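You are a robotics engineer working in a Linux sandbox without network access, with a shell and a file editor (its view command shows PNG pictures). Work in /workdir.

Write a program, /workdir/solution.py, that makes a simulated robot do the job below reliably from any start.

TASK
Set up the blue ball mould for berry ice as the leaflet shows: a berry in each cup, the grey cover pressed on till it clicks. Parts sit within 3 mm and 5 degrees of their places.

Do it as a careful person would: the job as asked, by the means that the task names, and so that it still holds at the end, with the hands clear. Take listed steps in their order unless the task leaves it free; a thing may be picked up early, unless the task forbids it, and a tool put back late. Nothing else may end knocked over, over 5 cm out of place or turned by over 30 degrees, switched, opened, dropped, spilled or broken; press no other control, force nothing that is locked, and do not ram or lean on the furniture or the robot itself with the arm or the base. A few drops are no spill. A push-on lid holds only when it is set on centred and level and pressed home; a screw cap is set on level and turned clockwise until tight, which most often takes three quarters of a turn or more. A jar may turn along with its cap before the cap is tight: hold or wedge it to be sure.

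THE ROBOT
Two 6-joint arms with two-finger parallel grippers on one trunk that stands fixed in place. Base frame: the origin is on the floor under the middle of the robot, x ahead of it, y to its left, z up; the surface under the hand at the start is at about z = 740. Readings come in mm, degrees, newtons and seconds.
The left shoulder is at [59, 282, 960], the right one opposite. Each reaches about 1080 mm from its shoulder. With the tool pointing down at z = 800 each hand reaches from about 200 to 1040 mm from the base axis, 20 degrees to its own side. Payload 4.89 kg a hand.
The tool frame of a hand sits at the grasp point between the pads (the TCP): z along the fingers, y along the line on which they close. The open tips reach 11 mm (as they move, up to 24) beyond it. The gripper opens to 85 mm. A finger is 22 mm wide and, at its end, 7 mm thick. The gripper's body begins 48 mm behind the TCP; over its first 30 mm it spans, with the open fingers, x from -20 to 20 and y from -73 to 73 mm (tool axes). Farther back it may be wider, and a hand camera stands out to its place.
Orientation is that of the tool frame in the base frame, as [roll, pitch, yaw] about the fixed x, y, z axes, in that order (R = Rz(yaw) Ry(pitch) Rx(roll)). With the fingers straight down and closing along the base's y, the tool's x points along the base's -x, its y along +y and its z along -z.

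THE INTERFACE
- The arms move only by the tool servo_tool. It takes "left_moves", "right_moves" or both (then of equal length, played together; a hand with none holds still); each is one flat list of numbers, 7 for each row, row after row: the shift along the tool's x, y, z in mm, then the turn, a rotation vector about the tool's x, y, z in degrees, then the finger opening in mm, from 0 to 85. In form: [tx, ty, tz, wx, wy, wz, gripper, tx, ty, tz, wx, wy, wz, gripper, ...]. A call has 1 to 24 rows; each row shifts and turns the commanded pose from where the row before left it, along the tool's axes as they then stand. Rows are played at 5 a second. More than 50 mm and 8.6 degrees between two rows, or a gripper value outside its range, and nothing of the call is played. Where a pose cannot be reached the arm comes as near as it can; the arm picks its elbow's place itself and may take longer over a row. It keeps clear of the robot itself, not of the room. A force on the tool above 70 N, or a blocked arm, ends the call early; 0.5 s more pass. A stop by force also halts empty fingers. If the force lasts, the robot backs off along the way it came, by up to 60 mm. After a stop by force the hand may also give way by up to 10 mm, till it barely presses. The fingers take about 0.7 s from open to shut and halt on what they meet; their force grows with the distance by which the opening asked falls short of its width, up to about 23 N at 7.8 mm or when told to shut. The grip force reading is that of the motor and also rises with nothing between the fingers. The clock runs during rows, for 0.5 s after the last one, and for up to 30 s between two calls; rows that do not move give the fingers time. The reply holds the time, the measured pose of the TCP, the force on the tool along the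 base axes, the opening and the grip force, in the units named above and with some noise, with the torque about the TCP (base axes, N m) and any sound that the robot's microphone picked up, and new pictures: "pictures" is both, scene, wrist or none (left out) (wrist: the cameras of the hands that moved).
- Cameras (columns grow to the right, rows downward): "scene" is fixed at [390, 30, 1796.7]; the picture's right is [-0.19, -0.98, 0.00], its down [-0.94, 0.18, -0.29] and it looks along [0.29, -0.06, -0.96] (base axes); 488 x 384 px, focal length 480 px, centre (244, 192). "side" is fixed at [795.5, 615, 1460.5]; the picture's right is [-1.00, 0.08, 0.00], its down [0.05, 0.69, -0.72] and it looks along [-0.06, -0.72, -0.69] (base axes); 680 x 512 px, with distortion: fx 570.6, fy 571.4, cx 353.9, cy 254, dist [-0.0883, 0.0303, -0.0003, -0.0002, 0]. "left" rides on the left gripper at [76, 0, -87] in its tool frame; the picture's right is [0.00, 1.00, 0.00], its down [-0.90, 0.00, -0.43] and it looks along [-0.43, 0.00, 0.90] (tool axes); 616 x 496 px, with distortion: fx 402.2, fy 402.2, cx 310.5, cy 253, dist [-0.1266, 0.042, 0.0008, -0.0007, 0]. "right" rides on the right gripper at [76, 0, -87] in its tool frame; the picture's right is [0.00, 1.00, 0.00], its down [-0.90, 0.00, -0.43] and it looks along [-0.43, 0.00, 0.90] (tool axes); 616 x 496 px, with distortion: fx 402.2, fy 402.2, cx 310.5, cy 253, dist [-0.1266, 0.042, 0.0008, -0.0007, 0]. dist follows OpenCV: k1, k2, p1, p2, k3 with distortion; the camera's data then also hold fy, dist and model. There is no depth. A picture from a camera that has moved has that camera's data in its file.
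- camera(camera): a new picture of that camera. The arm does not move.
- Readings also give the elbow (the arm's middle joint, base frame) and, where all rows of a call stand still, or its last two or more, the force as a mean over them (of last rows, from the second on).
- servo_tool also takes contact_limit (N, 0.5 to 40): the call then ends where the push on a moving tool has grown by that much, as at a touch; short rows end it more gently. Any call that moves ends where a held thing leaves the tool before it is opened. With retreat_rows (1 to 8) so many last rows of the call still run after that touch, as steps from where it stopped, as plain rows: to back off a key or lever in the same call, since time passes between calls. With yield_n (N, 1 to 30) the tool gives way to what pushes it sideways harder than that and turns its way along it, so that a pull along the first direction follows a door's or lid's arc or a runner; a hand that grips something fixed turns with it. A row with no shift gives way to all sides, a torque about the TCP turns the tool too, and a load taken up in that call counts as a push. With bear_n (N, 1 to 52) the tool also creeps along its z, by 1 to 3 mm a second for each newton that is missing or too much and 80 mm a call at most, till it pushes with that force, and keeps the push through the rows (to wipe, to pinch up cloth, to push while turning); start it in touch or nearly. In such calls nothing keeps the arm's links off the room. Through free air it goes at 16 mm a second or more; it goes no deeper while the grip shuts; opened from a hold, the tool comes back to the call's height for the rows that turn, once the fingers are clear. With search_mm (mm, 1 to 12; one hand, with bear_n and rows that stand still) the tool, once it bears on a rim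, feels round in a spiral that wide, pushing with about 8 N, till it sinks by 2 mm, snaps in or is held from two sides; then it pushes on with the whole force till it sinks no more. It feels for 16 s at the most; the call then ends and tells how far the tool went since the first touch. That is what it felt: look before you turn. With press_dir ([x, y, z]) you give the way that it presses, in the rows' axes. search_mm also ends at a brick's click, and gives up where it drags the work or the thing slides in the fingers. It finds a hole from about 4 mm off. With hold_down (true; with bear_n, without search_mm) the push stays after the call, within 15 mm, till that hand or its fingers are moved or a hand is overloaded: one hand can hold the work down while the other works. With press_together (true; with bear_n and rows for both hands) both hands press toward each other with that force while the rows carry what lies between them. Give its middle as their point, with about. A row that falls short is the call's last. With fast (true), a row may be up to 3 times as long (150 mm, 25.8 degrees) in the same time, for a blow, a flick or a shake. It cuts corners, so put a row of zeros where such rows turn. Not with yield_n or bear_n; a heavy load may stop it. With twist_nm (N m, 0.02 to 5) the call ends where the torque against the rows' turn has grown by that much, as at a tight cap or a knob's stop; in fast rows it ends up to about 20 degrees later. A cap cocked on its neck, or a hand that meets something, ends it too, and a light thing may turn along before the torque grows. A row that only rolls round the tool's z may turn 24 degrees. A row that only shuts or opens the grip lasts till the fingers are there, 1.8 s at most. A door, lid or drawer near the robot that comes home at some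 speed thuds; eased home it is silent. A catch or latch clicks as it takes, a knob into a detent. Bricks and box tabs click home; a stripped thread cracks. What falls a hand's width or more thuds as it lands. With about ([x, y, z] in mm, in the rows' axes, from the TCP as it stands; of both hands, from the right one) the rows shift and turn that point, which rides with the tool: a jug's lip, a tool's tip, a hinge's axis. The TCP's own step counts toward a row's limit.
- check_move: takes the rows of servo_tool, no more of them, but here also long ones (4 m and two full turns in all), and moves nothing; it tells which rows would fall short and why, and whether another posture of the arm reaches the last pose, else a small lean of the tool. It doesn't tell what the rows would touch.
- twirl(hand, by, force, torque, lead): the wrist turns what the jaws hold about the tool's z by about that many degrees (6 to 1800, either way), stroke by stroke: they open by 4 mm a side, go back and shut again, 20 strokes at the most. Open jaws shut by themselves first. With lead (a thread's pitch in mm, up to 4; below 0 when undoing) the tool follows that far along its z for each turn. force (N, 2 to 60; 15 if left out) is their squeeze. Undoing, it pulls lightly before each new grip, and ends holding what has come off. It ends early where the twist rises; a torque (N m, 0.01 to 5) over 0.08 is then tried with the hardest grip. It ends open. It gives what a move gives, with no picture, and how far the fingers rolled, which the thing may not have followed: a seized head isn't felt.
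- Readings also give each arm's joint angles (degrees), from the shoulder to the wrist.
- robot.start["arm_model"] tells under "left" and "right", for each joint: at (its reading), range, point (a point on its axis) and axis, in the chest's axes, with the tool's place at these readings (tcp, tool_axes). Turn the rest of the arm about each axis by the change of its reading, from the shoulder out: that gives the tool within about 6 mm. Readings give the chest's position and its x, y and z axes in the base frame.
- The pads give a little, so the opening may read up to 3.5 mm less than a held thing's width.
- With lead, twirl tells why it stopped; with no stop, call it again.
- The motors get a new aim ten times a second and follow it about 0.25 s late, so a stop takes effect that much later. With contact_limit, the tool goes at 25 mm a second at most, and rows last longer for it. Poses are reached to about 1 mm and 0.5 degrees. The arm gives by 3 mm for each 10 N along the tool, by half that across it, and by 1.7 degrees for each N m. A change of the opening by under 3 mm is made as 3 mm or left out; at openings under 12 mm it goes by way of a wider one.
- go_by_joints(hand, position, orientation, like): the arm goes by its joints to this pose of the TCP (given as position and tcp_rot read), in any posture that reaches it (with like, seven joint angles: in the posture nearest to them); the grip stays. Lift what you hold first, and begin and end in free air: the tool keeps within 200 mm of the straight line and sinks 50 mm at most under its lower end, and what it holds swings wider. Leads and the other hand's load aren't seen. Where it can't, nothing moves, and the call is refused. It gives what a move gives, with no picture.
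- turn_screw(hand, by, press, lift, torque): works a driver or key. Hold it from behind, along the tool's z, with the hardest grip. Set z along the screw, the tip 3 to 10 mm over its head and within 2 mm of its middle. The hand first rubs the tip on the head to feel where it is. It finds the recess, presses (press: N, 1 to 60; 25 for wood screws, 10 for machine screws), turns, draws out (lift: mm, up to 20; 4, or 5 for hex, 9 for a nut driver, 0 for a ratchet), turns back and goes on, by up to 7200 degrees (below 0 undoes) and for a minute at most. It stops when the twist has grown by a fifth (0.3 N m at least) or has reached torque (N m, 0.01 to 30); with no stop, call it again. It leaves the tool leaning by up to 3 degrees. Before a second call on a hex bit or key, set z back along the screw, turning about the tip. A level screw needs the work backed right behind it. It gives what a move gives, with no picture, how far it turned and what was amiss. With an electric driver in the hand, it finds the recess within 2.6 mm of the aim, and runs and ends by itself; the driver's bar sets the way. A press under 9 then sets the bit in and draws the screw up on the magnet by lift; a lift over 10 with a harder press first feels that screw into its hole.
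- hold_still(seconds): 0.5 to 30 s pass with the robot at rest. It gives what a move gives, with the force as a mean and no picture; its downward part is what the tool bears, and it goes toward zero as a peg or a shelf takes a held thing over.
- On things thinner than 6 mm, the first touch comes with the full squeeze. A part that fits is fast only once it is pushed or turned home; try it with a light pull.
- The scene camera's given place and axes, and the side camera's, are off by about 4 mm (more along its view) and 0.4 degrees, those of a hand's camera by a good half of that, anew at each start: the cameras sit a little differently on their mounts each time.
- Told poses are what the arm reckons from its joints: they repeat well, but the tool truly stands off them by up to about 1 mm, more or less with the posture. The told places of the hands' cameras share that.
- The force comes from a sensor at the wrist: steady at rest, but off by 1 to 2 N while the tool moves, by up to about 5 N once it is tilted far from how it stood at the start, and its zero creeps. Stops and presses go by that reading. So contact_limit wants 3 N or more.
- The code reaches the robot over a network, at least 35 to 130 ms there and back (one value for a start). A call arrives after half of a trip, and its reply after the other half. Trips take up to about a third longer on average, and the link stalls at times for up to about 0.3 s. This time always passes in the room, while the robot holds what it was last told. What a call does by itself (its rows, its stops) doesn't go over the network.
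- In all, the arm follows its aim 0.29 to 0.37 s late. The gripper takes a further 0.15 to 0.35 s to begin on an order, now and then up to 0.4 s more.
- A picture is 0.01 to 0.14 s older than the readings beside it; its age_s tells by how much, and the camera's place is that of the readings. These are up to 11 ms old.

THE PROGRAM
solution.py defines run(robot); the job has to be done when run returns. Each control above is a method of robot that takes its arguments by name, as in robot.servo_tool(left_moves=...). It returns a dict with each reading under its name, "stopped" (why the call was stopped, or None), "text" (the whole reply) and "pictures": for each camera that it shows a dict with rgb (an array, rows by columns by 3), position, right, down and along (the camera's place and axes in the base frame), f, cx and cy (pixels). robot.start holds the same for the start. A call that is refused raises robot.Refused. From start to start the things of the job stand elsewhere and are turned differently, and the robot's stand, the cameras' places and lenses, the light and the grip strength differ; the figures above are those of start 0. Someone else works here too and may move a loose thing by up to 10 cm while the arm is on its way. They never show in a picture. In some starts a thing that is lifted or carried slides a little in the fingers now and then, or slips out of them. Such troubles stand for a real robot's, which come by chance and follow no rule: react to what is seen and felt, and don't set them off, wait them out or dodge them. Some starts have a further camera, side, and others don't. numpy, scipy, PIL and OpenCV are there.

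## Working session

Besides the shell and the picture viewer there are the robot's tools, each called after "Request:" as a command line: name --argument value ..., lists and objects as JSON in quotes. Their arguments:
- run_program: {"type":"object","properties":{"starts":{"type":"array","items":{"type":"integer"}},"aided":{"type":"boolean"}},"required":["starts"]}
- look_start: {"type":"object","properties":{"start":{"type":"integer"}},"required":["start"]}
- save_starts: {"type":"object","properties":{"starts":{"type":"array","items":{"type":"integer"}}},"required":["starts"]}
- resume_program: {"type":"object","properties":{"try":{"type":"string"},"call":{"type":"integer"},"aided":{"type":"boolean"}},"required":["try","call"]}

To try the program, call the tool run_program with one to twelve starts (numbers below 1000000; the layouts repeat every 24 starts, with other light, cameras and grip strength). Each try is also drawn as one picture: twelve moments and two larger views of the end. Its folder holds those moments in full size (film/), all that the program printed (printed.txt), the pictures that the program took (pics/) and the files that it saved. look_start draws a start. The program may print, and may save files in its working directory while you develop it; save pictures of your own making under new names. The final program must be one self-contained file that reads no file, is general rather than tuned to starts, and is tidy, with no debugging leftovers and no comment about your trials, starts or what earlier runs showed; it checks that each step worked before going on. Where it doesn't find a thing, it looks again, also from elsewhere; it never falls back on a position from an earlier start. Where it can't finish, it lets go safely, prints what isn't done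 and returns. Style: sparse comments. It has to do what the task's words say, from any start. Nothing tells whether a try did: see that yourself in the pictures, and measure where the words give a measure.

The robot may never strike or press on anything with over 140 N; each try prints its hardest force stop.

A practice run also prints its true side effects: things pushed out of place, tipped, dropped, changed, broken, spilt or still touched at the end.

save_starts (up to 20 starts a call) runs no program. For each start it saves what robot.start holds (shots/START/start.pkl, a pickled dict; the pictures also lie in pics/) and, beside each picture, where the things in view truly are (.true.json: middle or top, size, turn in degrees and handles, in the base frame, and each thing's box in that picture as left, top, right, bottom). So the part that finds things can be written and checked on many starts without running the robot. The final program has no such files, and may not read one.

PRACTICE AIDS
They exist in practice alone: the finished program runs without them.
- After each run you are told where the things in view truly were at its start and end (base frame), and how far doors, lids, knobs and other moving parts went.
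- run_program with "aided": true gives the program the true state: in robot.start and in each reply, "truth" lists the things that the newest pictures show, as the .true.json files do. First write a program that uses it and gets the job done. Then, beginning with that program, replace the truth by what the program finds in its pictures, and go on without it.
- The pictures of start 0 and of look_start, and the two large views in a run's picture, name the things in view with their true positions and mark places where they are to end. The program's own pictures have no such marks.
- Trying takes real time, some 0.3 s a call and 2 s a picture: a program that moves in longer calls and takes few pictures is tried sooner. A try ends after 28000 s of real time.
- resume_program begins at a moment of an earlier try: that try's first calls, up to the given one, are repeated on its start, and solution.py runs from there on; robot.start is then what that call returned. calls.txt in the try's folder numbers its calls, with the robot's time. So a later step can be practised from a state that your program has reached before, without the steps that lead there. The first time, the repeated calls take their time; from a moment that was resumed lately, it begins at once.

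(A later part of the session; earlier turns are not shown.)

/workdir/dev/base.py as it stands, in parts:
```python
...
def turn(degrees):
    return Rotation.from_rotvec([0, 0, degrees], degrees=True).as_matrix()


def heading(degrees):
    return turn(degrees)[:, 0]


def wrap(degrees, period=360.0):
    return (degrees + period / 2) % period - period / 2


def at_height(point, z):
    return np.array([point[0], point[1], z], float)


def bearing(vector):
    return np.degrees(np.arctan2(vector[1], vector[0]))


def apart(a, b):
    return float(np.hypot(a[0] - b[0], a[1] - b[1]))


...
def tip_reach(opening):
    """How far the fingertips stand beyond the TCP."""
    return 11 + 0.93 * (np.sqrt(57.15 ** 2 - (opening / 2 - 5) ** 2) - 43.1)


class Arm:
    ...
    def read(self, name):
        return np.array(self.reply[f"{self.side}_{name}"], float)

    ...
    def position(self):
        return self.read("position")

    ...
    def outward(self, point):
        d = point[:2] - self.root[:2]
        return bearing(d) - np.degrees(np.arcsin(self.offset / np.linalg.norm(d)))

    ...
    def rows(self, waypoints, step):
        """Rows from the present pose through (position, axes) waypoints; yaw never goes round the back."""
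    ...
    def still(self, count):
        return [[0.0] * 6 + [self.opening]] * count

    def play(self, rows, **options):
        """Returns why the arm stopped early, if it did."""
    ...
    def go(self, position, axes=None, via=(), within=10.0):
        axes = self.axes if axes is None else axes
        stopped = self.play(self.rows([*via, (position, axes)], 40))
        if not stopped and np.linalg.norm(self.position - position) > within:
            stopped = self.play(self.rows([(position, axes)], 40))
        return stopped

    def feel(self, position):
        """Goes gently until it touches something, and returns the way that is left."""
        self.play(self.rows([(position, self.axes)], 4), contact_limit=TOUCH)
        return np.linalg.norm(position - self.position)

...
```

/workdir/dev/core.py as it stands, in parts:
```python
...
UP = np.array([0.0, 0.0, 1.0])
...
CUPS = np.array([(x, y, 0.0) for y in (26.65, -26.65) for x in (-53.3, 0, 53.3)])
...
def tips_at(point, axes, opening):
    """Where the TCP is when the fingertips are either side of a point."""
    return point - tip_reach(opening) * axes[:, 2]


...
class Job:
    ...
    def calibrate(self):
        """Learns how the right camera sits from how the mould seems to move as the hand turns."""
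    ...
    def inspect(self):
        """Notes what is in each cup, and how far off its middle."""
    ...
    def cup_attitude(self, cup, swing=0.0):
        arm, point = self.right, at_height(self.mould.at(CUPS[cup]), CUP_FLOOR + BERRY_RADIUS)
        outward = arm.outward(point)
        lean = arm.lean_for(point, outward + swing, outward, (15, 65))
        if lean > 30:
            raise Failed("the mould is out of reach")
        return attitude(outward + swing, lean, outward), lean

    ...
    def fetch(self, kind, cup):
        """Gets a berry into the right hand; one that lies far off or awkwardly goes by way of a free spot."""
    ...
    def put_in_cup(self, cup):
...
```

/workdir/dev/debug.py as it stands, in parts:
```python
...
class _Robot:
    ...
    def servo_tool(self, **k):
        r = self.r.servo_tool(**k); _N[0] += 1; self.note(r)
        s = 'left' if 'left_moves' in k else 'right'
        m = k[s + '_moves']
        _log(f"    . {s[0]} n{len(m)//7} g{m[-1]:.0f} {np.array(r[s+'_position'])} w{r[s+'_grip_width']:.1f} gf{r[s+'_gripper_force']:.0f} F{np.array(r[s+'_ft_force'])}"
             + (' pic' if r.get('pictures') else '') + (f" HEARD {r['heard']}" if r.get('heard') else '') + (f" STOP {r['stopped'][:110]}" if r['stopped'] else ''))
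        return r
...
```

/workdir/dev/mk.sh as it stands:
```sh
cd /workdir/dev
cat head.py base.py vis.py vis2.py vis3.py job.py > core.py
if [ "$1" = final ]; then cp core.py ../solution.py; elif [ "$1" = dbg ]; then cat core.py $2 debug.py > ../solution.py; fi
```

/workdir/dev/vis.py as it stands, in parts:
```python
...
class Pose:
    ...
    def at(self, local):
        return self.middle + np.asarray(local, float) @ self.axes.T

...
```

```bash
cd /workdir && ls runs/018_start1; cat runs/018_start1/printed.txt | cut -c1-200; tail -2 runs/018_start1/calls.txt | cut -c1-300; awk '$1>=100 && $1<=215' runs/018_start1/log.txt | grep -v "see_mould\|feel(" | cut -c1-200
```

```text
calls.txt
film
film.png
log.txt
pics
printed.txt
solution.py
Not done: the berries and the cover, because no loose blackberry was found.
calls 265 t 445.9 events ['108:STOP stopped in row 8 (right hand): the held thing left the tool; the ', '189:STOP stopped in row 1 (right hand): the held thing left the tool; the ']
264 442.4 s servo_tool
265 445.9 s servo_tool
100  184.2     . r n4 g85 [741.8  18.3 968.1] w85.0 gf0 F[-0.1 -0.2 -1. ]
101  185.2     . r n1 g85 [741.8  18.3 968. ] w85.0 gf0 F[-0.2 -0.2 -0.9] pic
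101  185.2 loose_berries(,V101,blackberry,[742.6  18.9 748. ],280) -> [[742.5  19.9 755. ]]
102  187.1     . r n4 g85 [743.3  19.5 835. ] w85.0 gf0 F[-0.4 -0.4 -0.3]
103  188.0     . r n1 g85 [743.4  19.4 835.1] w85.0 gf0 F[-0.4 -0.3 -0.4] pic
103  188.0 loose_berries(,V103,blackberry,[742.5  19.9 755. ],130) -> [[743.3  20.  755. ]]
103  188.0 ground_under(V103,#,[743.3  20.  755. ]) -> 748.00
103  188.0 long_axis(V103,[742.   19.5 758. ]) -> -166.02
103  188.0 best_grasp() -> [0.00,[742.   19.5 781.9],A(14,0)]
104  190.1     . r n3 g36 [741.3  19.8 807.1] w36.4 gf0 F[-0.2 -0.5 -0.5]
105  192.3     . r n7 g36 [742.5  18.9 781.6] w36.4 gf0 F[ 0.1  0.1 -0.4]
106  194.9     . r n3 g12 [742.5  18.9 781.7] w19.9 gf21 F[ 0.2  0.1 -0.6]
107  195.8   TRUTH frozen blackberry [742.0, 18.0, 785.0] yaw -77.0 tilt 99
107  195.8     . r n1 g12 [742.2  19.  809.7] w19.9 gf21 F[ 0.1 -0.6 -1.3]
107  195.8 pick(,right,[742.   19.5 781.9],A(14,0)) -> True
108  197.9   TRUTH frozen blackberry [845.0, -179.0, 753.0] yaw 118.0 tilt 99
108  197.9     . r n8 g12 [ 867.1 -223.2  812.9] w11.9 gf0 F[-0.2 -0.6 -0.6] STOP stopped in row 8 (right hand): the held thing left the tool; the commanded pose is now the measured one
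109  198.8     . r n1 g12 [ 867.1 -223.3  829.8] w11.9 gf0 F[-0.3 -0.7 -0.8]
110  200.8     . r n3 g85 [ 850.1 -232.2  925. ] w84.7 gf0 F[ 0.3 -0.6 -1. ]
111  201.7     . r n1 g85 [ 850.1 -232.2  924.9] w84.7 gf0 F[ 0.  -0.5 -1.1] pic
111  201.7 cup_contents(V111,P([ 850.2 -232.3  765. ],73.3,[0. 0.])) -> [raspberry,blackberry,blackberry,empty,empty,raspberry]
111  201.7 INSPECT | 0r [1.  1.3] T[2.1 1.2]t0 | 1b [-0.3  1.6] T[0.5 1.2]t99 | 2b [ 3.9 -3.1] T[ 3.9 -3.8]t99 | 5r [0.1 0.6] T[-0.1 -0.2]t0
112  204.1     . r n8 g85 [741.   40.2 968.1] w84.7 gf0 F[ 0.3 -0.5 -0.8]
113  205.1     . r n1 g85 [740.5  40.3 968.2] w84.7 gf0 F[ 0.5 -0.7 -0.4] pic
113  205.1 free_spot(V113,[740.  40. 748.]) -> [742.  18. 748.]
114  207.5     . r n8 g26 [ 841.3 -173.5  811.4] w26.9 gf0 F[ 0.5  0.  -0.2]
115  208.4     . r n1 g26 [ 841.1 -173.4  811.1] w26.9 gf0 F[ 0.  -0.2 -0.6] pic
116  210.6     . r n7 g26 [ 840.3 -173.5  786.2] w26.9 gf0 F[-0.1 -0.5 -0.5]
117  211.9     . r n3 g23 [ 840.2 -173.5  786.2] w22.8 gf0 F[ 0.1 -0.5 -0.3]
118  212.9     . r n1 g23 [ 840.6 -173.8  784. ] w23.1 gf1 F[-0.5 -1.6  3.1]
119  214.2     . r n3 g20 [ 840.8 -174.4  783.5] w20.3 gf1 F[-0.6 -1.9  3.3]
120  215.4     . r n1 g20 [ 840.8 -174.3  783.6] w20.3 gf1 F[-0.1 -0.6  1.3] STOP stopped in row 1 (right hand): the force on the tool changed by as much as was asked; the commanded pose now l
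121  216.3     . r n1 g20 [ 840.7 -173.5  787.7] w19.9 gf0 F[ 0.1 -0.7 -0.6]
122  217.2     . r n1 g20 [ 840.8 -173.9  817.3] w19.9 gf0 F[-0.3 -0.6 -0.7]
122  217.2 pinch_in_cup(,2) -> False
123  218.8     . r n4 g85 [ 850.6 -232.4  924.6] w85.0 gf0 F[ 0.2 -0.8 -0.6]
124  219.7     . r n1 g85 [ 850.6 -232.4  924.6] w85.0 gf0 F[ 0.3 -0.8 -0.8] pic
124  219.7 cup_contents(V124,P([ 850.4 -232.2  765. ],73.2,[0. 0.])) -> [raspberry,blackberry,blackberry,empty,empty,raspberry]
124  219.7 INSPECT | 0r [1.  1.1] T[2.1 1.2]t0 | 1b [-0.4  1.5] T[0.5 1.2]t99 | 2b [ 4.3 -2.9] T[ 3.9 -3.8]t99 | 5r [-0.1  0.6] T[-0.1 -0.2]t0
125  222.1     . r n8 g85 [740.4  39.5 969.2] w85.0 gf0 F[-0.5 -0.8 -0.2]
126  223.0     . r n1 g85 [740.5  39.5 969. ] w85.0 gf0 F[-0.2 -1.  -0.1] pic
126  223.0 free_spot(V126,[740.  40. 748.]) -> [742.  16. 748.]
127  225.4     . r n8 g26 [ 841.5 -172.8  811.5] w26.9 gf0 F[ 0.3  0.  -0.5]
128  226.3     . r n1 g26 [ 841.5 -172.7  811.6] w26.9 gf0 F[-0.1  0.1 -0.3] pic
129  228.5     . r n7 g26 [ 840.7 -173.5  786.4] w26.9 gf0 F[-0.3 -0.2  0.1]
130  229.8     . r n3 g23 [ 840.8 -173.5  786.3] w22.8 gf0 F[-0.3  0.1 -0.5]
131  231.0     . r n2 g23 [ 840.3 -173.4  783.6] w22.8 gf0 F[-0.4 -0.9  1.3]
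132  232.3     . r n3 g20 [ 840.3 -173.9  783.6] w20.3 gf1 F[ 0.  -1.5  2.4]
133  233.4   TRUTH blue ball mould [851.0, -233.0, 753.0] yaw -107.0 tilt 0
133  233.4     . r n1 g20 [ 840.5 -174.2  783.5] w19.9 gf0 F[-0.5 -0.9  1.6] STOP stopped in row 1 (right hand): the force on the tool changed by as much as was asked; the commanded pose now l
134  234.4     . r n1 g20 [ 840.2 -173.6  786.9] w19.9 gf0 F[-0.3 -1.  -0.4]
135  235.3     . r n1 g20 [ 839.9 -174.1  816.5] w19.9 gf0 F[-0.1 -0.9 -0.8]
135  235.3 pinch_in_cup(,2) -> False
136  236.8     . r n4 g85 [ 851.9 -231.9  925.4] w85.0 gf0 F[-0.3  0.  -0.6]
137  237.8     . r n1 g85 [ 851.6 -231.8  925.5] w85.0 gf0 F[-0.1 -0.2 -1.2] pic
137  237.8 cup_contents(V137,P([ 850.3 -232.   765. ],73.2,[0. 0.])) -> [raspberry,blackberry,blackberry,empty,empty,raspberry]
137  237.8 INSPECT | 0r [1.1 1. ] T[2.1 0.2]t0 | 1b [-0.5  1.3] T[0.5 0.2]t99 | 2b [ 4.3 -2.2] T[ 3.9 -3.8]t99 | 5r [-0.1  0.3] T[-0.1 -1.2]t0
138  240.2     . r n8 g85 [739.5  39.9 967.7] w85.0 gf0 F[ 0.1 -0.2 -0.5]
139  241.1     . r n1 g85 [739.5  40.  967.8] w85.0 gf0 F[ 0.4 -0.5 -0.8] pic
139  241.1 free_spot(V139,[740.  40. 748.]) -> [742.  18. 748.]
140  243.5     . r n8 g26 [ 839.7 -173.   811.4] w25.9 gf0 F[ 0.1 -0.3 -0.7]
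141  244.4     . r n1 g26 [ 839.7 -173.2  811.2] w25.9 gf0 F[-0.1  0.  -0.5] pic
142  246.6     . r n7 g26 [ 840.4 -173.3  786.6] w25.9 gf0 F[ 0.  -0.1  0.1]
143  247.9     . r n3 g23 [ 840.4 -173.4  786.6] w23.1 gf0 F[0.2 0.  0. ]
144  249.4     . r n2 g23 [ 840.8 -173.7  784.9] w23.1 gf0 F[-0.1 -0.1  1.1] STOP stopped in row 2 (right hand): the force on the tool changed by as much as was asked; the commanded pose now l
145  250.7     . r n3 g20 [ 840.8 -173.8  785.4] w20.3 gf0 F[ 0.1 -0.4  1.3]
146  251.8     . r n2 g20 [ 841.  -173.6  785.2] w20.3 gf0 F[ 0.1 -1.2  0.9] STOP stopped in row 2 (right hand): the force on the tool changed by as much as was asked; the commanded pose now l
147  252.8     . r n1 g20 [ 840.8 -173.6  788.4] w19.9 gf0 F[-0.2 -0.3 -0.7]
148  253.7     . r n1 g20 [ 840.4 -173.6  818.7] w19.9 gf0 F[-0.3 -0.3 -0.4]
148  253.7 pinch_in_cup(,2) -> False
149  255.2     . r n4 g85 [ 850.1 -231.9  925.7] w85.0 gf0 F[-0.4  0.  -0.8]
150  256.2     . r n1 g85 [ 850.2 -231.7  925.6] w85.0 gf0 F[-0.1  0.1 -0.8] pic
150  256.2 cup_contents(V150,P([ 850.5 -231.8  765. ],73.3,[0. 0.])) -> [raspberry,blackberry,blackberry,empty,empty,raspberry]
150  256.2 INSPECT | 0r [1.1 1. ] T[2.1 0.2]t0 | 1b [-0.4  1.2] T[0.5 0.2]t99 | 2b [ 4.2 -1.7] T[ 3.9 -3.8]t99 | 5r [-0.1  0.4] T[-0.1 -1.2]t0
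151  258.6     . r n8 g85 [739.   39.5 969. ] w85.0 gf0 F[-0.3 -0.3 -0.4]
152  259.5     . r n1 g85 [739.2  39.2 969.3] w85.0 gf0 F[-0.1 -0.3 -0.7] pic
152  259.5 free_spot(V152,[740.  40. 748.]) -> [742.  18. 748.]
153  261.9     . r n8 g26 [ 842.3 -172.3  811.6] w26.9 gf0 F[-0.2  0.  -0.2]
154  262.8     . r n1 g26 [ 839.9 -173.2  811.2] w26.9 gf0 F[-0.3  0.2 -0.5]
155  263.7     . r n1 g26 [ 840.  -173.2  811.4] w26.9 gf0 F[ 0.   0.  -0.4] pic
156  265.9     . r n7 g26 [ 840.5 -173.4  786.3] w26.9 gf0 F[ 0.2 -0.1  0.2]
157  267.2     . r n3 g23 [ 840.5 -173.4  786.2] w22.8 gf0 F[ 0.  -0.2  0.1]
158  268.7     . r n1 g23 [ 840.5 -173.3  783.2] w22.8 gf0 F[ 0.  -0.2  0.3] STOP stopped in row 1 (right hand): the force on the tool changed by as much as was asked; the commanded pose now l
159  270.0     . r n3 g20 [ 840.5 -173.4  783.6] w19.9 gf0 F[ 0.1 -0.3  0.1]
160  271.1     . r n1 g20 [ 840.7 -173.9  782.7] w19.9 gf0 F[-0.2 -0.7  0. ] STOP stopped in row 1 (right hand): the force on the tool changed by as much as was asked; the commanded pose now l
161  272.1     . r n1 g20 [ 840.7 -173.9  786.6] w19.9 gf0 F[-0.1 -0.3 -0.8]
162  273.0     . r n1 g20 [ 840.7 -173.   817. ] w19.9 gf0 F[ 0.  -0.1 -0.7]
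162  273.0 pinch_in_cup(,2) -> False
163  275.2     . r n4 g85 [ 850.1 -231.9  925. ] w85.0 gf0 F[-0.3  0.2 -0.7]
164  276.1     . r n1 g85 [ 850.1 -231.9  925. ] w85.0 gf0 F[-0.2 -0.1 -0.6] pic
164  276.1 cup_contents(V164,P([ 850.3 -231.8  765. ],73.2,[0. 0.])) -> [raspberry,blackberry,blackberry,empty,empty,raspberry]
164  276.1 INSPECT | 0r [1.1 1. ] T[2.1 0.2]t0 | 1b [-0.6  1.2] T[0.5 0.2]t99 | 2b [ 4.3 -2. ] T[ 3.9 -2.8]t99 | 5r [-0.   0.3] T[-0.1 -0.2]t0
165  278.5     . r n8 g85 [738.9  39.5 967.6] w85.0 gf0 F[-0.4  0.   0.1]
166  279.4     . r n1 g85 [739.1  39.2 967.7] w85.0 gf0 F[-0.1 -0.3 -0.3] pic
166  279.4 free_spot(V166,[740.  40. 748.]) -> [742.  16. 748.]
167  281.8     . r n8 g26 [ 840.8 -173.1  812.4] w25.9 gf0 F[-0.5  0.4 -0.1]
168  282.8     . r n1 g26 [ 840.7 -172.8  812.5] w25.9 gf0 F[-0.6 -0.2  0.1] pic
169  284.9     . r n7 g26 [ 840.7 -173.7  786. ] w25.9 gf0 F[0.  0.3 0.3]
170  286.2     . r n3 g23 [ 840.6 -173.7  785.9] w23.1 gf0 F[-0.1  0.3  0.1]
171  287.7     . r n1 g23 [ 841.6 -172.8  785.2] w23.1 gf0 F[ 0.6 -0.6  1. ] STOP stopped in row 1 (right hand): the force on the tool changed by as much as was asked; the commanded pose now l
172  289.1     . r n3 g20 [ 841.1 -172.8  785.8] w20.3 gf1 F[ 0.8 -0.5  1.8]
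173  290.2     . r n2 g20 [ 841.8 -173.   785.3] w20.3 gf1 F[ 0.6 -0.2  2.2] STOP stopped in row 2 (right hand): the force on the tool changed by as much as was asked; the commanded pose now l
174  291.2     . r n1 g20 [ 840.7 -173.1  788.6] w19.9 gf0 F[-0.2 -0.4 -0.2]
175  292.1     . r n1 g20 [ 841.2 -173.1  819.3] w19.9 gf0 F[-0.4 -0.5 -0.5]
175  292.1 pinch_in_cup(,2) -> False
176  294.4     . r n8 g85 [ 850.  -232.3  924.6] w84.7 gf0 F[ 0.   0.2 -0.3]
177  295.3     . r n1 g85 [ 850.  -232.1  924.6] w84.7 gf0 F[-0.2  0.3 -0.2] pic
177  295.3 cup_contents(V177,P([ 850.3 -231.9  765. ],73.3,[0. 0.])) -> [raspberry,blackberry,blackberry,empty,empty,raspberry]
177  295.3 INSPECT | 0r [1.2 1. ] T[2.1 0.2]t0 | 1b [-0.3  1.2] T[0.5 0.2]t99 | 2b [ 3.3 -1.4] T[ 2.9 -2.8]t99 | 5r [0.1 0.3] T[-0.1 -0.2]t0
178  297.7     . r n8 g85 [741.1  40.8 967.8] w84.7 gf0 F[ 0.  -0.6 -0.1]
179  298.7     . r n1 g85 [741.   40.8 967.8] w84.7 gf0 F[ 0.2 -0.8 -0.3] pic
179  298.7 free_spot(V179,[740.  40. 748.]) -> [742.  18. 748.]
180  301.4     . r n9 g26 [ 839.8 -173.2  811.2] w26.2 gf0 F[-0.3 -0.1 -0.3]
181  302.3     . r n1 g26 [ 839.9 -173.1  811.4] w26.2 gf0 F[-0.6  0.4 -0.4] pic
182  304.4     . r n7 g26 [ 840.4 -173.3  785.9] w26.2 gf0 F[ 0.1 -0.4  0.3]
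183  305.8     . r n3 g23 [ 840.3 -173.3  786. ] w23.1 gf0 F[ 0.1 -0.5  0.5]
184  306.7     . r n1 g23 [ 840.6 -173.   783. ] w23.1 gf0 F[-0.9 -0.6  0.6]
185  308.0     . r n3 g20 [ 840.5 -173.1  782.9] w20.3 gf0 F[0.  0.3 0. ]
186  309.0     . r n1 g20 [ 840.7 -173.4  781.7] w20.6 gf1 F[ 0.3 -0.3  3.4]
187  310.7     . r n3 g12 [ 840.3 -173.5  782.5] w19.9 gf17 F[-1.8 -0.5  5.5]
188  311.6     . r n1 g12 [ 841.2 -173.2  786. ] w11.5 gf2 F[0.8 0.5 3.9]
189  312.6     . r n1 g12 [ 839.5 -173.6  813.1] w10.8 gf0 F[-0.6 -0.1 -0.2] STOP stopped in row 1 (right hand): the held thing left the tool; the commanded pose is now the measured one
189  312.6 pinch_in_cup(,2) -> False
190  313.6     . r n1 g12 [ 839.8 -173.3  829.6] w10.8 gf0 F[ 0.1  0.1 -0.7]
191  315.7     . r n7 g85 [ 850.2 -232.2  925.2] w85.0 gf0 F[-0.1 -0.2 -0.9]
192  316.6     . r n1 g85 [ 850.2 -232.2  925. ] w85.0 gf0 F[-0.2  0.  -0.8] pic
192  316.6 cup_contents(V192,P([ 850.5 -231.9  765. ],73.3,[0. 0.])) -> [raspberry,blackberry,blackberry,empty,empty,raspberry]
192  316.6 INSPECT | 0r [1.2 1. ] T[2.1 0.2]t0 | 1b [-0.4  1.2] T[0.5 0.2]t99 | 2b [ 1.9 -2.2] T[ 1.9 -3.8]t99 | 5r [0.1 0.3] T[-0.1 -0.2]t0
193  319.0     . r n8 g85 [739.7  39.7 967.2] w85.0 gf0 F[-0.1 -0.8  0. ]
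194  319.9     . r n1 g85 [738.9  40.  967.2] w85.0 gf0 F[ 0.1 -0.4 -0.3] pic
194  319.9 free_spot(V194,[740.  40. 748.]) -> [742.  18. 748.]
195  323.7     . r n15 g26 [ 840.9 -173.2  811.8] w25.9 gf0 F[ 0.   0.  -0.5]
196  324.6     . r n1 g26 [ 840.9 -173.1  811.7] w25.9 gf0 F[-0.5  0.2 -0.2] pic
197  326.8     . r n7 g26 [ 840.2 -174.   785.7] w25.9 gf0 F[-0.4 -0.2 -0.3]
198  328.1     . r n3 g23 [ 840.2 -174.   785.7] w23.1 gf0 F[-0.4  0.1 -0.4]
199  329.1     . r n1 g23 [ 840.7 -173.9  783.5] w23.1 gf1 F[0.8 0.8 2.1]
200  330.4     . r n3 g20 [ 841.1 -173.9  783.7] w20.6 gf1 F[1.2 0.3 2.2]
201  331.6     . r n1 g20 [ 841.5 -173.1  783.4] w20.6 gf1 F[ 0.2 -0.1  0.6] STOP stopped in row 1 (right hand): the force on the tool changed by as much as was asked; the commanded pose now l
202  332.5   TRUTH frozen blackberry [842.0, -179.0, 753.0] yaw 121.0 tilt 99
202  332.5     . r n1 g20 [ 839.9 -173.5  786.5] w20.3 gf0 F[ 0.   0.  -1.3]
203  333.4     . r n1 g20 [ 840.1 -173.2  816.5] w20.3 gf0 F[-0.7 -0.1 -0.8]
203  333.4 pinch_in_cup(,2) -> False
204  336.6     . r n12 g85 [ 851.1 -233.2  924.8] w85.0 gf0 F[-0.3 -0.1 -0.4]
205  337.5     . r n1 g85 [ 851.1 -233.2  924.6] w85.0 gf0 F[-0.4 -0.3 -0.7] pic
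205  337.5 cup_contents(V205,P([ 850.2 -231.8  765. ],73.3,[0. 0.])) -> [raspberry,blackberry,blackberry,empty,empty,raspberry]
205  337.5 INSPECT | 0r [1.2 0.9] T[2.1 0.2]t0 | 1b [-0.2  1.3] T[0.5 0.2]t99 | 2b [ 0.5 -2.7] T[ 0.9 -4.8]t99 | 5r [0.2 0.4] T[-0.1 -0.2]t0
206  339.9     . r n8 g85 [739.   39.8 969. ] w85.0 gf0 F[-0.1  0.2 -0.9]
207  340.8     . r n1 g85 [739.1  39.6 968.9] w85.0 gf0 F[-0.1 -0.4 -1. ] pic
207  340.8 free_spot(V207,[740.  40. 748.]) -> [742.  18. 748.]
208  343.3     . r n8 g26 [ 840.8 -173.1  810.8] w26.2 gf0 F[ 0.2 -0.1 -0.1]
209  344.2     . r n1 g26 [ 840.3 -172.5  811.1] w26.2 gf0 F[-0.1  0.3  0.2] pic
210  346.4     . r n7 g26 [ 840.1 -174.6  785.6] w26.2 gf0 F[-0.3  0.1 -0.7]
211  347.7     . r n3 g23 [ 840.2 -174.7  785.5] w23.4 gf0 F[-0.5  0.1 -0.4]
212  349.8     . r n1 g23 [ 839.2 -173.6  783.1] w23.4 gf0 F[-0.1 -0.2  0.4] STOP stopped in row 1 (right hand): the force on the tool changed by as much as was asked; the commanded pose now l
213  351.2     . r n3 g20 [ 839.1 -173.8  783.8] w19.9 gf1 F[-0.3 -1.1  1. ]
214  352.4     . r n2 g20 [ 840.1 -174.4  783.5] w19.9 gf0 F[ 0.2 -1.   1.5] STOP stopped in row 2 (right hand): the force on the tool changed by as much as was asked; the commanded pose now l
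215  354.2     . r n1 g20 [ 839.6 -173.5  787.4] w19.6 gf0 F[-0.2 -0.3 -0.5]
```

```bash
cd /workdir/dev && python - <<'E'
d=open('debug.py').read()
d=d.replace('''        m = k[s + '_moves']
''','''        m = k[s + '_moves']; held = ''
        if m[-1] in (12, 69) and r[s + '_grip_width'] > 15 and r.get('truth'):
            P = np.array(r[s + '_position']); A = Rotation.from_euler('xyz', r[s + '_tcp_rot'], degrees=True).as_matrix()
            B = [t for t in r['truth'] if ('frozen' if m[-1] == 12 else 'dome') in t['name']]
            if B: t = min(B, key=lambda t: np.linalg.norm(t['centre'] - P)); held = f" HELD {(t['centre'] - P) @ A} t{t['tilt']}"
''').replace("+ (' pic' if","+ held + (' pic' if")
open('debug.py','w').write(d)
E
cat > x7.py <<'E'


def run(robot):
    job = Job(robot); job.calibrate(); a = job.right
    rng = np.random.default_rng(4); out = open('res.txt', 'w')
    def truth(name, near):
        T = [t for t in a.reply['truth'] if name in t['name']]
        return min(T, key=lambda t: apart(t['centre'], near)) if T else None
    def roll(cup, off, move, gain, force):
        c = job.mould.at(CUPS[cup]) + off; o = a.outward(c); ax = job.cup_attitude(cup, wrap(bearing(move) - o, 180))[0]; a.opening = 0.0
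        start = c - move * 0.3
        a.go(tips_at(at_height(start, 772), ax, 0), ax, via=[(tips_at(at_height(start, 800), ax, 0), ax)], within=2); a.feel(tips_at(at_height(start, 758), ax, 0)); z = a.position[2] - tip_reach(0)
        a.play(a.still(3) + a.rows([(a.position + gain * move, a.axes)], 2), bear_n=force); f = a.read('ft_force'); p = a.position
        a.go(a.position + 25 * UP)
        return f"z {z:.1f}>{p[2] - tip_reach(0):.1f} F {f} hand {apart(p, start + gain * move):.1f}"
    job.inspect()
    for kind, cup, n in (('blackberry', 1, 16), ('blackberry', 4, 16)):
        while job.contents[cup] == 'empty':
            job.fetch(kind, cup); w = a.width; job.put_in_cup(cup); job.inspect()
        for rep in range(n):
            if job.contents[cup] != kind: break
            o = job.offsets[cup].copy(); out0 = a.outward(job.mould.at(CUPS[cup])); R = turn(out0)
            want = heading(rng.uniform(0, 360)) * rng.uniform(3, 6) * (np.linalg.norm(o) < 2.2)
            gain, force = ((2, 3), (2.5, 5))[rep % 2]
            s = roll(cup, o, want - o, gain, force); job.inspect(); o1 = job.offsets[cup]; t = truth(kind, job.mould.at(CUPS[cup]))
            print(f" g{gain} from {(o @ R)[:2]} want {(want @ R)[:2]} move {apart(want, o):.1f} along {(o1 - o) @ (want - o) / apart(want, o):.1f} err {apart(o1, want):.1f} t{t['tilt']} ax {wrap(t['yaw'] + 90 - out0, 180):.0f} {s}", file=out, flush=True)
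E
cd .. && sh dev/mk.sh dbg x7.py && python -c "import solution"
```

```text
(no output)
```

Request:
run_program --starts '[0,2]' --aided true

```text
start 0: the program ran to its end; ended at 459 s after 285 calls; force stops 0; side effects: none; picture: runs/019_start0/film.png
truly, at the start (base frame, mm): blue ball mould middle [724.0, -139.0, 753.0], turned -151.0 degrees; frozen raspberry middle [659.0, 252.0, 759.0], turned -173.0 degrees; frozen raspberry middle [659.0, 144.0, 759.0], turned 157.0 degrees; frozen blackberry middle [635.0, 248.0, 758.0], turned 168.0 degrees; frozen blackberry middle [785.0, 70.0, 758.0], turned -116.0 degrees; frozen gooseberry middle [676.0, 50.0, 760.0], turned 79.0 degrees; frozen gooseberry middle [646.0, 92.0, 760.0], turned 77.0 degrees; grey dome cover middle [792.0, -439.0, 767.0], turned 88.0 degrees; white berry board middle [732.0, 163.0, 745.0], turned -84.0 degrees; green cover board middle [759.0, -417.0, 745.0], turned -89.0 degrees
truly, at the end (base frame, mm): blue ball mould middle [725.0, -136.0, 753.0], turned -151.0 degrees; frozen raspberry middle [659.0, 252.0, 759.0], turned -173.0 degrees; frozen raspberry middle [659.0, 144.0, 759.0], turned 157.0 degrees; frozen blackberry middle [738.0, -160.0, 754.0], turned 119.0 degrees; frozen blackberry middle [709.0, -111.0, 753.0], turned -111.0 degrees; frozen gooseberry middle [676.0, 50.0, 760.0], turned 79.0 degrees; frozen gooseberry middle [646.0, 92.0, 760.0], turned 77.0 degrees; grey dome cover middle [792.0, -439.0, 767.0], turned 88.0 degrees; berry ice leaflet middle [1000.0, -208.0, 873.0], turned -94.0 degrees; green cover board middle [759.0, -417.0, 745.0], turned -89.0 degrees; white berry board middle [732.0, 163.0, 745.0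], turned -84.0 degrees
calls 285 t 458.7 events []

start 2: the program ran to its end; ended at 456 s after 271 calls; force stops 0; side effects: none; picture: runs/019_start2/film.png
truly, at the start (base frame, mm): blue ball mould middle [773.0, -262.0, 753.0], turned -49.0 degrees; frozen raspberry middle [798.0, 179.0, 751.0], turned 12.0 degrees; frozen raspberry middle [658.0, -38.0, 759.0], turned 108.0 degrees; frozen blackberry middle [809.0, 14.0, 758.0], turned 112.0 degrees; frozen blackberry middle [849.0, -130.0, 750.0], turned -6.0 degrees; frozen gooseberry middle [814.0, 132.0, 760.0], turned -173.0 degrees; frozen gooseberry middle [737.0, -59.0, 760.0], turned -40.0 degrees; grey dome cover middle [767.0, -543.0, 767.0], turned -85.0 degrees; green cover board middle [753.0, -528.0, 745.0], turned -105.0 degrees; white berry board middle [728.0, 48.0, 745.0], turned -90.0 degrees
truly, at the end (base frame, mm): blue ball mould middle [774.0, -261.0, 753.0], turned -49.0 degrees; frozen raspberry middle [798.0, 179.0, 751.0], turned 12.0 degrees; frozen raspberry middle [658.0, -38.0, 759.0], turned 108.0 degrees; frozen blackberry middle [754.0, -278.0, 753.0], turned 92.0 degrees; frozen blackberry middle [794.0, -244.0, 754.0], turned -83.0 degrees; frozen gooseberry middle [814.0, 132.0, 760.0], turned -173.0 degrees; frozen gooseberry middle [737.0, -59.0, 760.0], turned -40.0 degrees; grey dome cover middle [767.0, -543.0, 767.0], turned -85.0 degrees; berry ice leaflet middle [1015.0, -218.0, 873.0], turned -88.0 degrees; green cover board middle [753.0, -528.0, 745.0], turned -105.0 degrees; white berry board middle [728.0, 48.0, 745.0], turned -90.0 degrees
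calls 271 t 455.6 events []
```

```bash
cd /workdir; cat runs/019_start0/res.txt runs/019_start2/res.txt | cut -c1-150; grep HELD runs/019_start*/log.txt | sed 's/.*log.txt://' | awk '{print $1,$4,$5,$0}' | sed 's/ .*\(w[0-9.]* \)gf.*HELD/ \1/' | head -50 | paste - - -
```

```text
 g2 from [0.  3.4] want [0. 0.] move 3.4 along 6.4 err 3.0 t99 ax -10 z 763.6>764.6 F [1.8 0.1 4.3] hand 0.8
 g2.5 from [-0.2 -3. ] want [0. 0.] move 3.0 along 6.3 err 3.4 t99 ax -25 z 763.6>764.5 F [0.3 0.3 6. ] hand 0.7
 g2 from [-0.6  3.3] want [0. 0.] move 3.4 along 0.0 err 3.4 t99 ax -24 z 763.6>764.6 F [0.2 0.  4.5] hand 0.6
 g2.5 from [-0.5  3.3] want [0. 0.] move 3.4 along 6.7 err 3.4 t99 ax -9 z 763.8>764.3 F [0.2 0.1 4.2] hand 1.1
 g2 from [-0.1 -3.4] want [0. 0.] move 3.4 along 6.9 err 3.5 t99 ax -24 z 763.5>764.3 F [0.1 0.1 3.9] hand 0.7
 g2.5 from [-0.5  3.5] want [0. 0.] move 3.5 along 6.6 err 3.2 t99 ax -9 z 763.7>764.3 F [ 0.2 -0.2  3.9] hand 0.3
 g2 from [-0.4 -3.1] want [0. 0.] move 3.2 along 6.2 err 3.3 t99 ax -24 z 763.6>764.2 F [0.2 0.3 4.6] hand 0.5
 g2.5 from [-0.7  3.2] want [0. 0.] move 3.3 along 6.2 err 3.2 t99 ax -9 z 763.8>764.5 F [ 0.4 -0.1  5.5] hand 1.0
 g2 from [-0.8 -3.1] want [0. 0.] move 3.2 along 0.0 err 3.2 t99 ax -9 z 763.7>764.4 F [ 0.3 -0.4  4.6] hand 0.5
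 g2.5 from [-0.9 -3.1] want [0. 0.] move 3.2 along 6.0 err 3.7 t99 ax -25 z 763.6>764.4 F [-0.4  0.8  6.6] hand 0.6
 g2 from [-1.5  3.4] want [0. 0.] move 3.7 along -0.3 err 4.0 t99 ax -25 z 763.7>764.5 F [-0.9  0.8  6.1] hand 0.2
 g2.5 from [-2.   3.5] want [0. 0.] move 4.0 along 5.9 err 3.6 t99 ax -8 z 763.8>764.2 F [0.1 0.2 6.5] hand 0.5
 g2 from [-1.7 -3.1] want [0. 0.] move 3.6 along -0.1 err 3.7 t99 ax -9 z 763.7>764.5 F [-0.8 -0.2  4.7] hand 0.6
 g2.5 from [-2.1 -3. ] want [0. 0.] move 3.7 along 7.5 err 4.0 t83 ax 18 z 763.7>764.3 F [-0.6  0.6  5.2] hand 1.1
 g2 from [1.3 3.8] want [0. 0.] move 4.0 along 0.3 err 3.7 t83 ax 15 z 763.7>763.7 F [0.1 1.4 3.8] hand 0.7
 g2.5 from [1.6 3.4] want [0. 0.] move 3.7 along 0.6 err 4.1 t99 ax -36 z 763.5>763.7 F [-0.1  2.2  6.5] hand 0.4
 g2 from [-3.5  1.8] want [0. 0.] move 4.0 along -0.4 err 4.3 t99 ax -37 z 763.7>763.7 F [-2.3  1.   4.7] hand 0.5
 g2.5 from [-3.9  1.9] want [0. 0.] move 4.3 along 0.0 err 4.3 t99 ax -37 z 763.6>763.5 F [-1.4  0.4  5.8] hand 0.1
 g2 from [-4.   1.6] want [0. 0.] move 4.3 along 0.5 err 3.8 t99 ax -38 z 763.7>763.6 F [-1.9  0.5  4.5] hand 1.1
 g2.5 from [-3.6  1.5] want [0. 0.] move 3.8 along -0.6 err 4.5 t99 ax -37 z 763.6>764.4 F [-3.4  0.8  8.7] hand 1.6
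 g2 from [-4.3  1.2] want [0. 0.] move 4.5 along -0.4 err 4.9 t99 ax -38 z 763.5>764.5 F [-3.   0.1  6.7] hand 0.6
 g2.5 from [-4.6  1.8] want [0. 0.] move 4.9 along 0.1 err 4.8 t99 ax -38 z 763.6>763.8 F [-0.3  0.   5.6] hand 0.9
 g2 from [-4.5  1.6] want [0. 0.] move 4.8 along 3.0 err 1.8 t83 ax 14 z 763.6>763.6 F [-0.7 -0.9  4.1] hand 0.3
 g2.5 from [-1.5  1.1] want [2.1 5.5] move 5.7 along 4.6 err 4.0 t99 ax 9 z 763.6>763.6 F [-1.5 -1.7  2.4] hand 0.6
 g2 from [-1.5  7.1] want [0. 0.] move 7.2 along 5.4 err 4.1 t99 ax -44 z 763.7>763.9 F [-1.7  1.4  3.4] hand 0.2
 g2.5 from [-4.   1.1] want [0. 0.] move 4.1 along -0.3 err 4.4 t99 ax -44 z 763.6>763.6 F [-3.7 -0.5  6.9] hand 1.8
 g2 from [-4.2  1.3] want [0. 0.] move 4.4 along 2.8 err 1.7 t83 ax 4 z 763.6>764.6 F [-1.8  0.7  5.1] hand 0.4
 g2.5 from [-1.5  0.8] want [ 1.  -3.7] move 5.1 along 4.6 err 5.3 t94 ax -8 z 763.8>765.8 F [-1.8 -0.2  7.1] hand 0.3
 g2 from [-3.9 -5.7] want [0. 0.] move 6.9 along 7.0 err 0.8 t83 ax 18 z 763.9>763.6 F [-0.6 -0.5  2.5] hand 0.1
 g2.5 from [-0.6  0.5] want [ 4.  -1.5] move 5.1 along -2.0 err 7.1 t99 ax -32 z 763.6>766.7 F [-2.7  0.2  7.2] hand 0.8
 g2 from [-2.6  1.1] want [0. 0.] move 2.8 along 2.7 err 0.4 t83 ax 16 z 763.5>763.8 F [-0.4  1.1  3.6] hand 0.3
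 g2.5 from [0.1 0.4] want [ 2.9 -3. ] move 4.5 along 0.0 err 4.4 t83 ax 18 z 763.5>765.1 F [-3.2  1.4  7.5] hand 1.0
 g2 from [1.6 0.3] want [ 4.2 -1.8] move 3.4 along -0.8 err 4.1 t99 ax 4 z 763.1>763.8 F [0.5 1.6 3.7] hand 0.7
 g2.5 from [0.8 0.6] want [ 3.2 -0.7] move 2.7 along 0.1 err 2.6 t99 ax 3 z 763.5>763.6 F [-0.7  1.   7.1] hand 0.3
 g2 from [0.8 0.2] want [-3.4 -2.4] move 4.9 along 0.0 err 4.9 t99 ax 3 z 763.4>763.3 F [0.3 0.2 3. ] hand 0.4
 g2.5 from [0.7 0.2] want [ 0.9 -3.4] move 3.7 along 6.0 err 2.4 t99 ax 5 z 763.4>764.1 F [ 0.9 -0.5  5.3] hand 0.8
 g2 from [ 1.2 -5.8] want [0. 0.] move 5.9 along 6.3 err 0.7 t99 ax 6 z 763.4>764.1 F [1.5 0.8 3.8] hand 0.9
 g2.5 from [0.5 0.5] want [ 3.5 -2.8] move 4.4 along 5.3 err 4.0 t99 ax 16 z 763.4>764.0 F [-0.6 -0.3  4. ] hand 0.8
 g2 from [ 1.1 -6. ] want [0. 0.] move 6.1 along 6.1 err 0.1 t99 ax 14 z 763.4>763.1 F [0.6 0.1 1.8] hand 0.7
 g2.5 from [0.1 0. ] want [ 4.1 -0.6] move 4.0 along 0.1 err 3.9 t99 ax 14 z 763.5>763.2 F [ 0.4 -0.3  5.2] hand 0.7
 g2 from [0.2 0.2] want [ 5.6 -1.4] move 5.6 along -0.5 err 6.1 t99 ax 14 z 763.4>763.4 F [0.7 1.2 2.3] hand 0.2
 g2.5 from [-0.2  0.5] want [2.4 4.2] move 4.5 along 4.1 err 4.7 t99 ax 7 z 763.4>764.5 F [-2.  -0.5  7.1] hand 0.4
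 g2 from [-1.8  6.5] want [0. 0.] move 6.7 along 5.9 err 1.4 t99 ax 9 z 763.4>763.2 F [0.4 0.7 2. ] hand 0.9
 g2.5 from [-1.3  0.4] want [-1.9 -2.8] move 3.3 along 6.3 err 3.1 t99 ax 9 z 763.3>764.8 F [2.3 0.3 6.4] hand 1.4
 g2 from [-1.4 -5.9] want [0. 0.] move 6.1 along 5.8 err 2.1 t99 ax 6 z 763.5>764.3 F [0.5 0.3 2.1] hand 0.7
 g2.5 from [-2.1  0.2] want [-5.9  0.3] move 3.8 along 0.2 err 3.6 t99 ax 5 z 763.4>765.2 F [ 1.3 -1.2  7.8] hand 0.9
 g2 from [-2.3  0. ] want [0. 0.] move 2.3 along -0.1 err 2.5 t99 ax 4 z 763.5>763.3 F [-0.7 -0.1  3.8] hand 0.5
 g2.5 from [-2.4  0.5] want [0. 0.] move 2.5 along 2.1 err 0.5 t82 ax 4 z 763.4>763.1 F [-0.6  1.3  5.7] hand 0.3
 g2 from [-2.3  1.3] want [0. 0.] move 2.6 along 0.5 err 2.1 t99 ax 4 z 763.3>763.5 F [-1.7  0.5  4. ] hand 1.0
 g2.5 from [-1.9  0.9] want [-0.6  5.8] move 5.0 along 5.8 err 1.6 t99 ax 5 z 763.4>764.0 F [-0.1  0.6  4.7] hand 1.2
 g2 from [-1.7  6.9] want [0. 0.] move 7.1 along 5.7 err 2.0 t99 ax 5 z 763.5>763.7 F [-0.1  0.9  0.2] hand 0.3
 g2.5 from [-1.7  1. ] want [-3.6  0.6] move 2.0 along 0.1 err 1.9 t99 ax 5 z 763.5>763.4 F [0.2 0.6 4.4] hand 0.9
 g2 from [-1.8  1. ] want [-1.9 -4.9] move 6.0 along 6.2 err 1.1 t99 ax 2 z 763.4>763.4 F [0.1 0.  1.9] hand 1.2
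 g2.5 from [-0.8 -5.2] want [0. 0.] move 5.3 along 5.8 err 2.1 t99 ax 2 z 763.3>763.8 F [0.1 0.2 2.5] hand 0.8
 g2 from [-1.9  0.9] want [-2.2  2.7] move 1.9 along 0.1 err 1.8 t99 ax 3 z 763.3>764.1 F [-0.6 -0.2  3.7] hand 0.7
 g2.5 from [-1.5  1.1] want [1.1 5.8] move 5.4 along 0.1 err 5.3 t99 ax 3 z 763.4>763.7 F [-1.8  0.1  6. ] hand 0.1
 g2 from [-1.3  1.1] want [ 3.1 -2.8] move 5.9 along 0.7 err 5.2 t99 ax 3 z 763.5>764.1 F [-2.8  0.6  5.2] hand 0.3
 g2.5 from [-0.7  0.8] want [-0.2 -3.1] move 4.0 along 6.3 err 2.4 t99 ax 1 z 763.5>763.9 F [-0.5 -0.1  5.3] hand 0.4
 g2 from [ 0.5 -5.4] want [0. 0.] move 5.5 along 6.5 err 1.1 t99 ax 3 z 763.3>763.7 F [-1.   0.5  2.3] hand 0.4
 g2.5 from [-0.6  1. ] want [ 1.6 -3.5] move 4.9 along 6.2 err 2.0 t99 ax 2 z 763.3>763.5 F [-1.2  0.   2.5] hand 0.3
 g2 from [ 0.7 -5.3] want [0. 0.] move 5.4 along 6.1 err 0.9 t99 ax 4 z 763.4>763.7 F [0.1 0.7 2.4] hand 0.4
 g2.5 from [-0.6  0.6] want [ 4.2 -0.8] move 5.0 along -1.4 err 6.4 t99 ax 1 z 763.3>766.2 F [-4.3  0.2  8.7] hand 1.1
 g2 from [-1.8  1.2] want [0. 0.] move 2.2 along 0.1 err 2.2 t99 ax 1 z 763.4>763.3 F [-1.4  0.8  4. ] hand 0.5
 g2.5 from [-1.7  1.4] want [ 3.4 -2.4] move 6.3 along 0.2 err 6.2 t99 ax 1 z 763.4>763.2 F [-0.4  0.4  1.6] hand 0.5
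22 w20.5  [-0.2 -0.2 23.5] t99	23 w20.5  [-0.1 -0.4 23.8] t99	24 w20.5  [-0.2 -1.  23.2] t99
25 w20.5  [ 0.1 -0.4 23.4] t99 pic	26 w20.5  [ 0.6 -0.9 23.9] t99	152 w23.9  [ 0.1 -1.  19.2] t83
153 w23.9  [-0.1 -0.7 19.4] t83	154 w23.9  [-0.2 -0.8 18.9] t84	155 w23.9  [-0.3 -0.8 19.4] t84
164 w19.2  [ 0.4 -0.2 24.7] t83	165 w19.2  [ 0.3  0.  24.1] t83	166 w19.2  [-0.2  0.5 24.3] t83
167 w19.2  [-0.1 -0.4 24.4] t83 pic	168 w19.2  [-0.2 -0.3 24.6] t83	22 w20.0  [ 0.5 -0.1 23.8] t99
23 w20.0  [ 0.1 -0.3 23.7] t99	24 w20.0  [ 0.1 -0.6 23.4] t100	25 w20.0  [ 0.1 -0.7 23.4] t100 pic
26 w20.0  [ 0.4 -0.9 23.8] t100	150 w19.2  [ 0.7 -0.2 24.8] t99	151 w19.2  [ 1.3  0.3 25.4] t99
152 w19.2  [ 1.4  0.2 25.1] t100	153 w19.2  [ 1.1  0.5 25.2] t100 pic	154 w19.2  [ 1.1  0.3 24.6] t100
```

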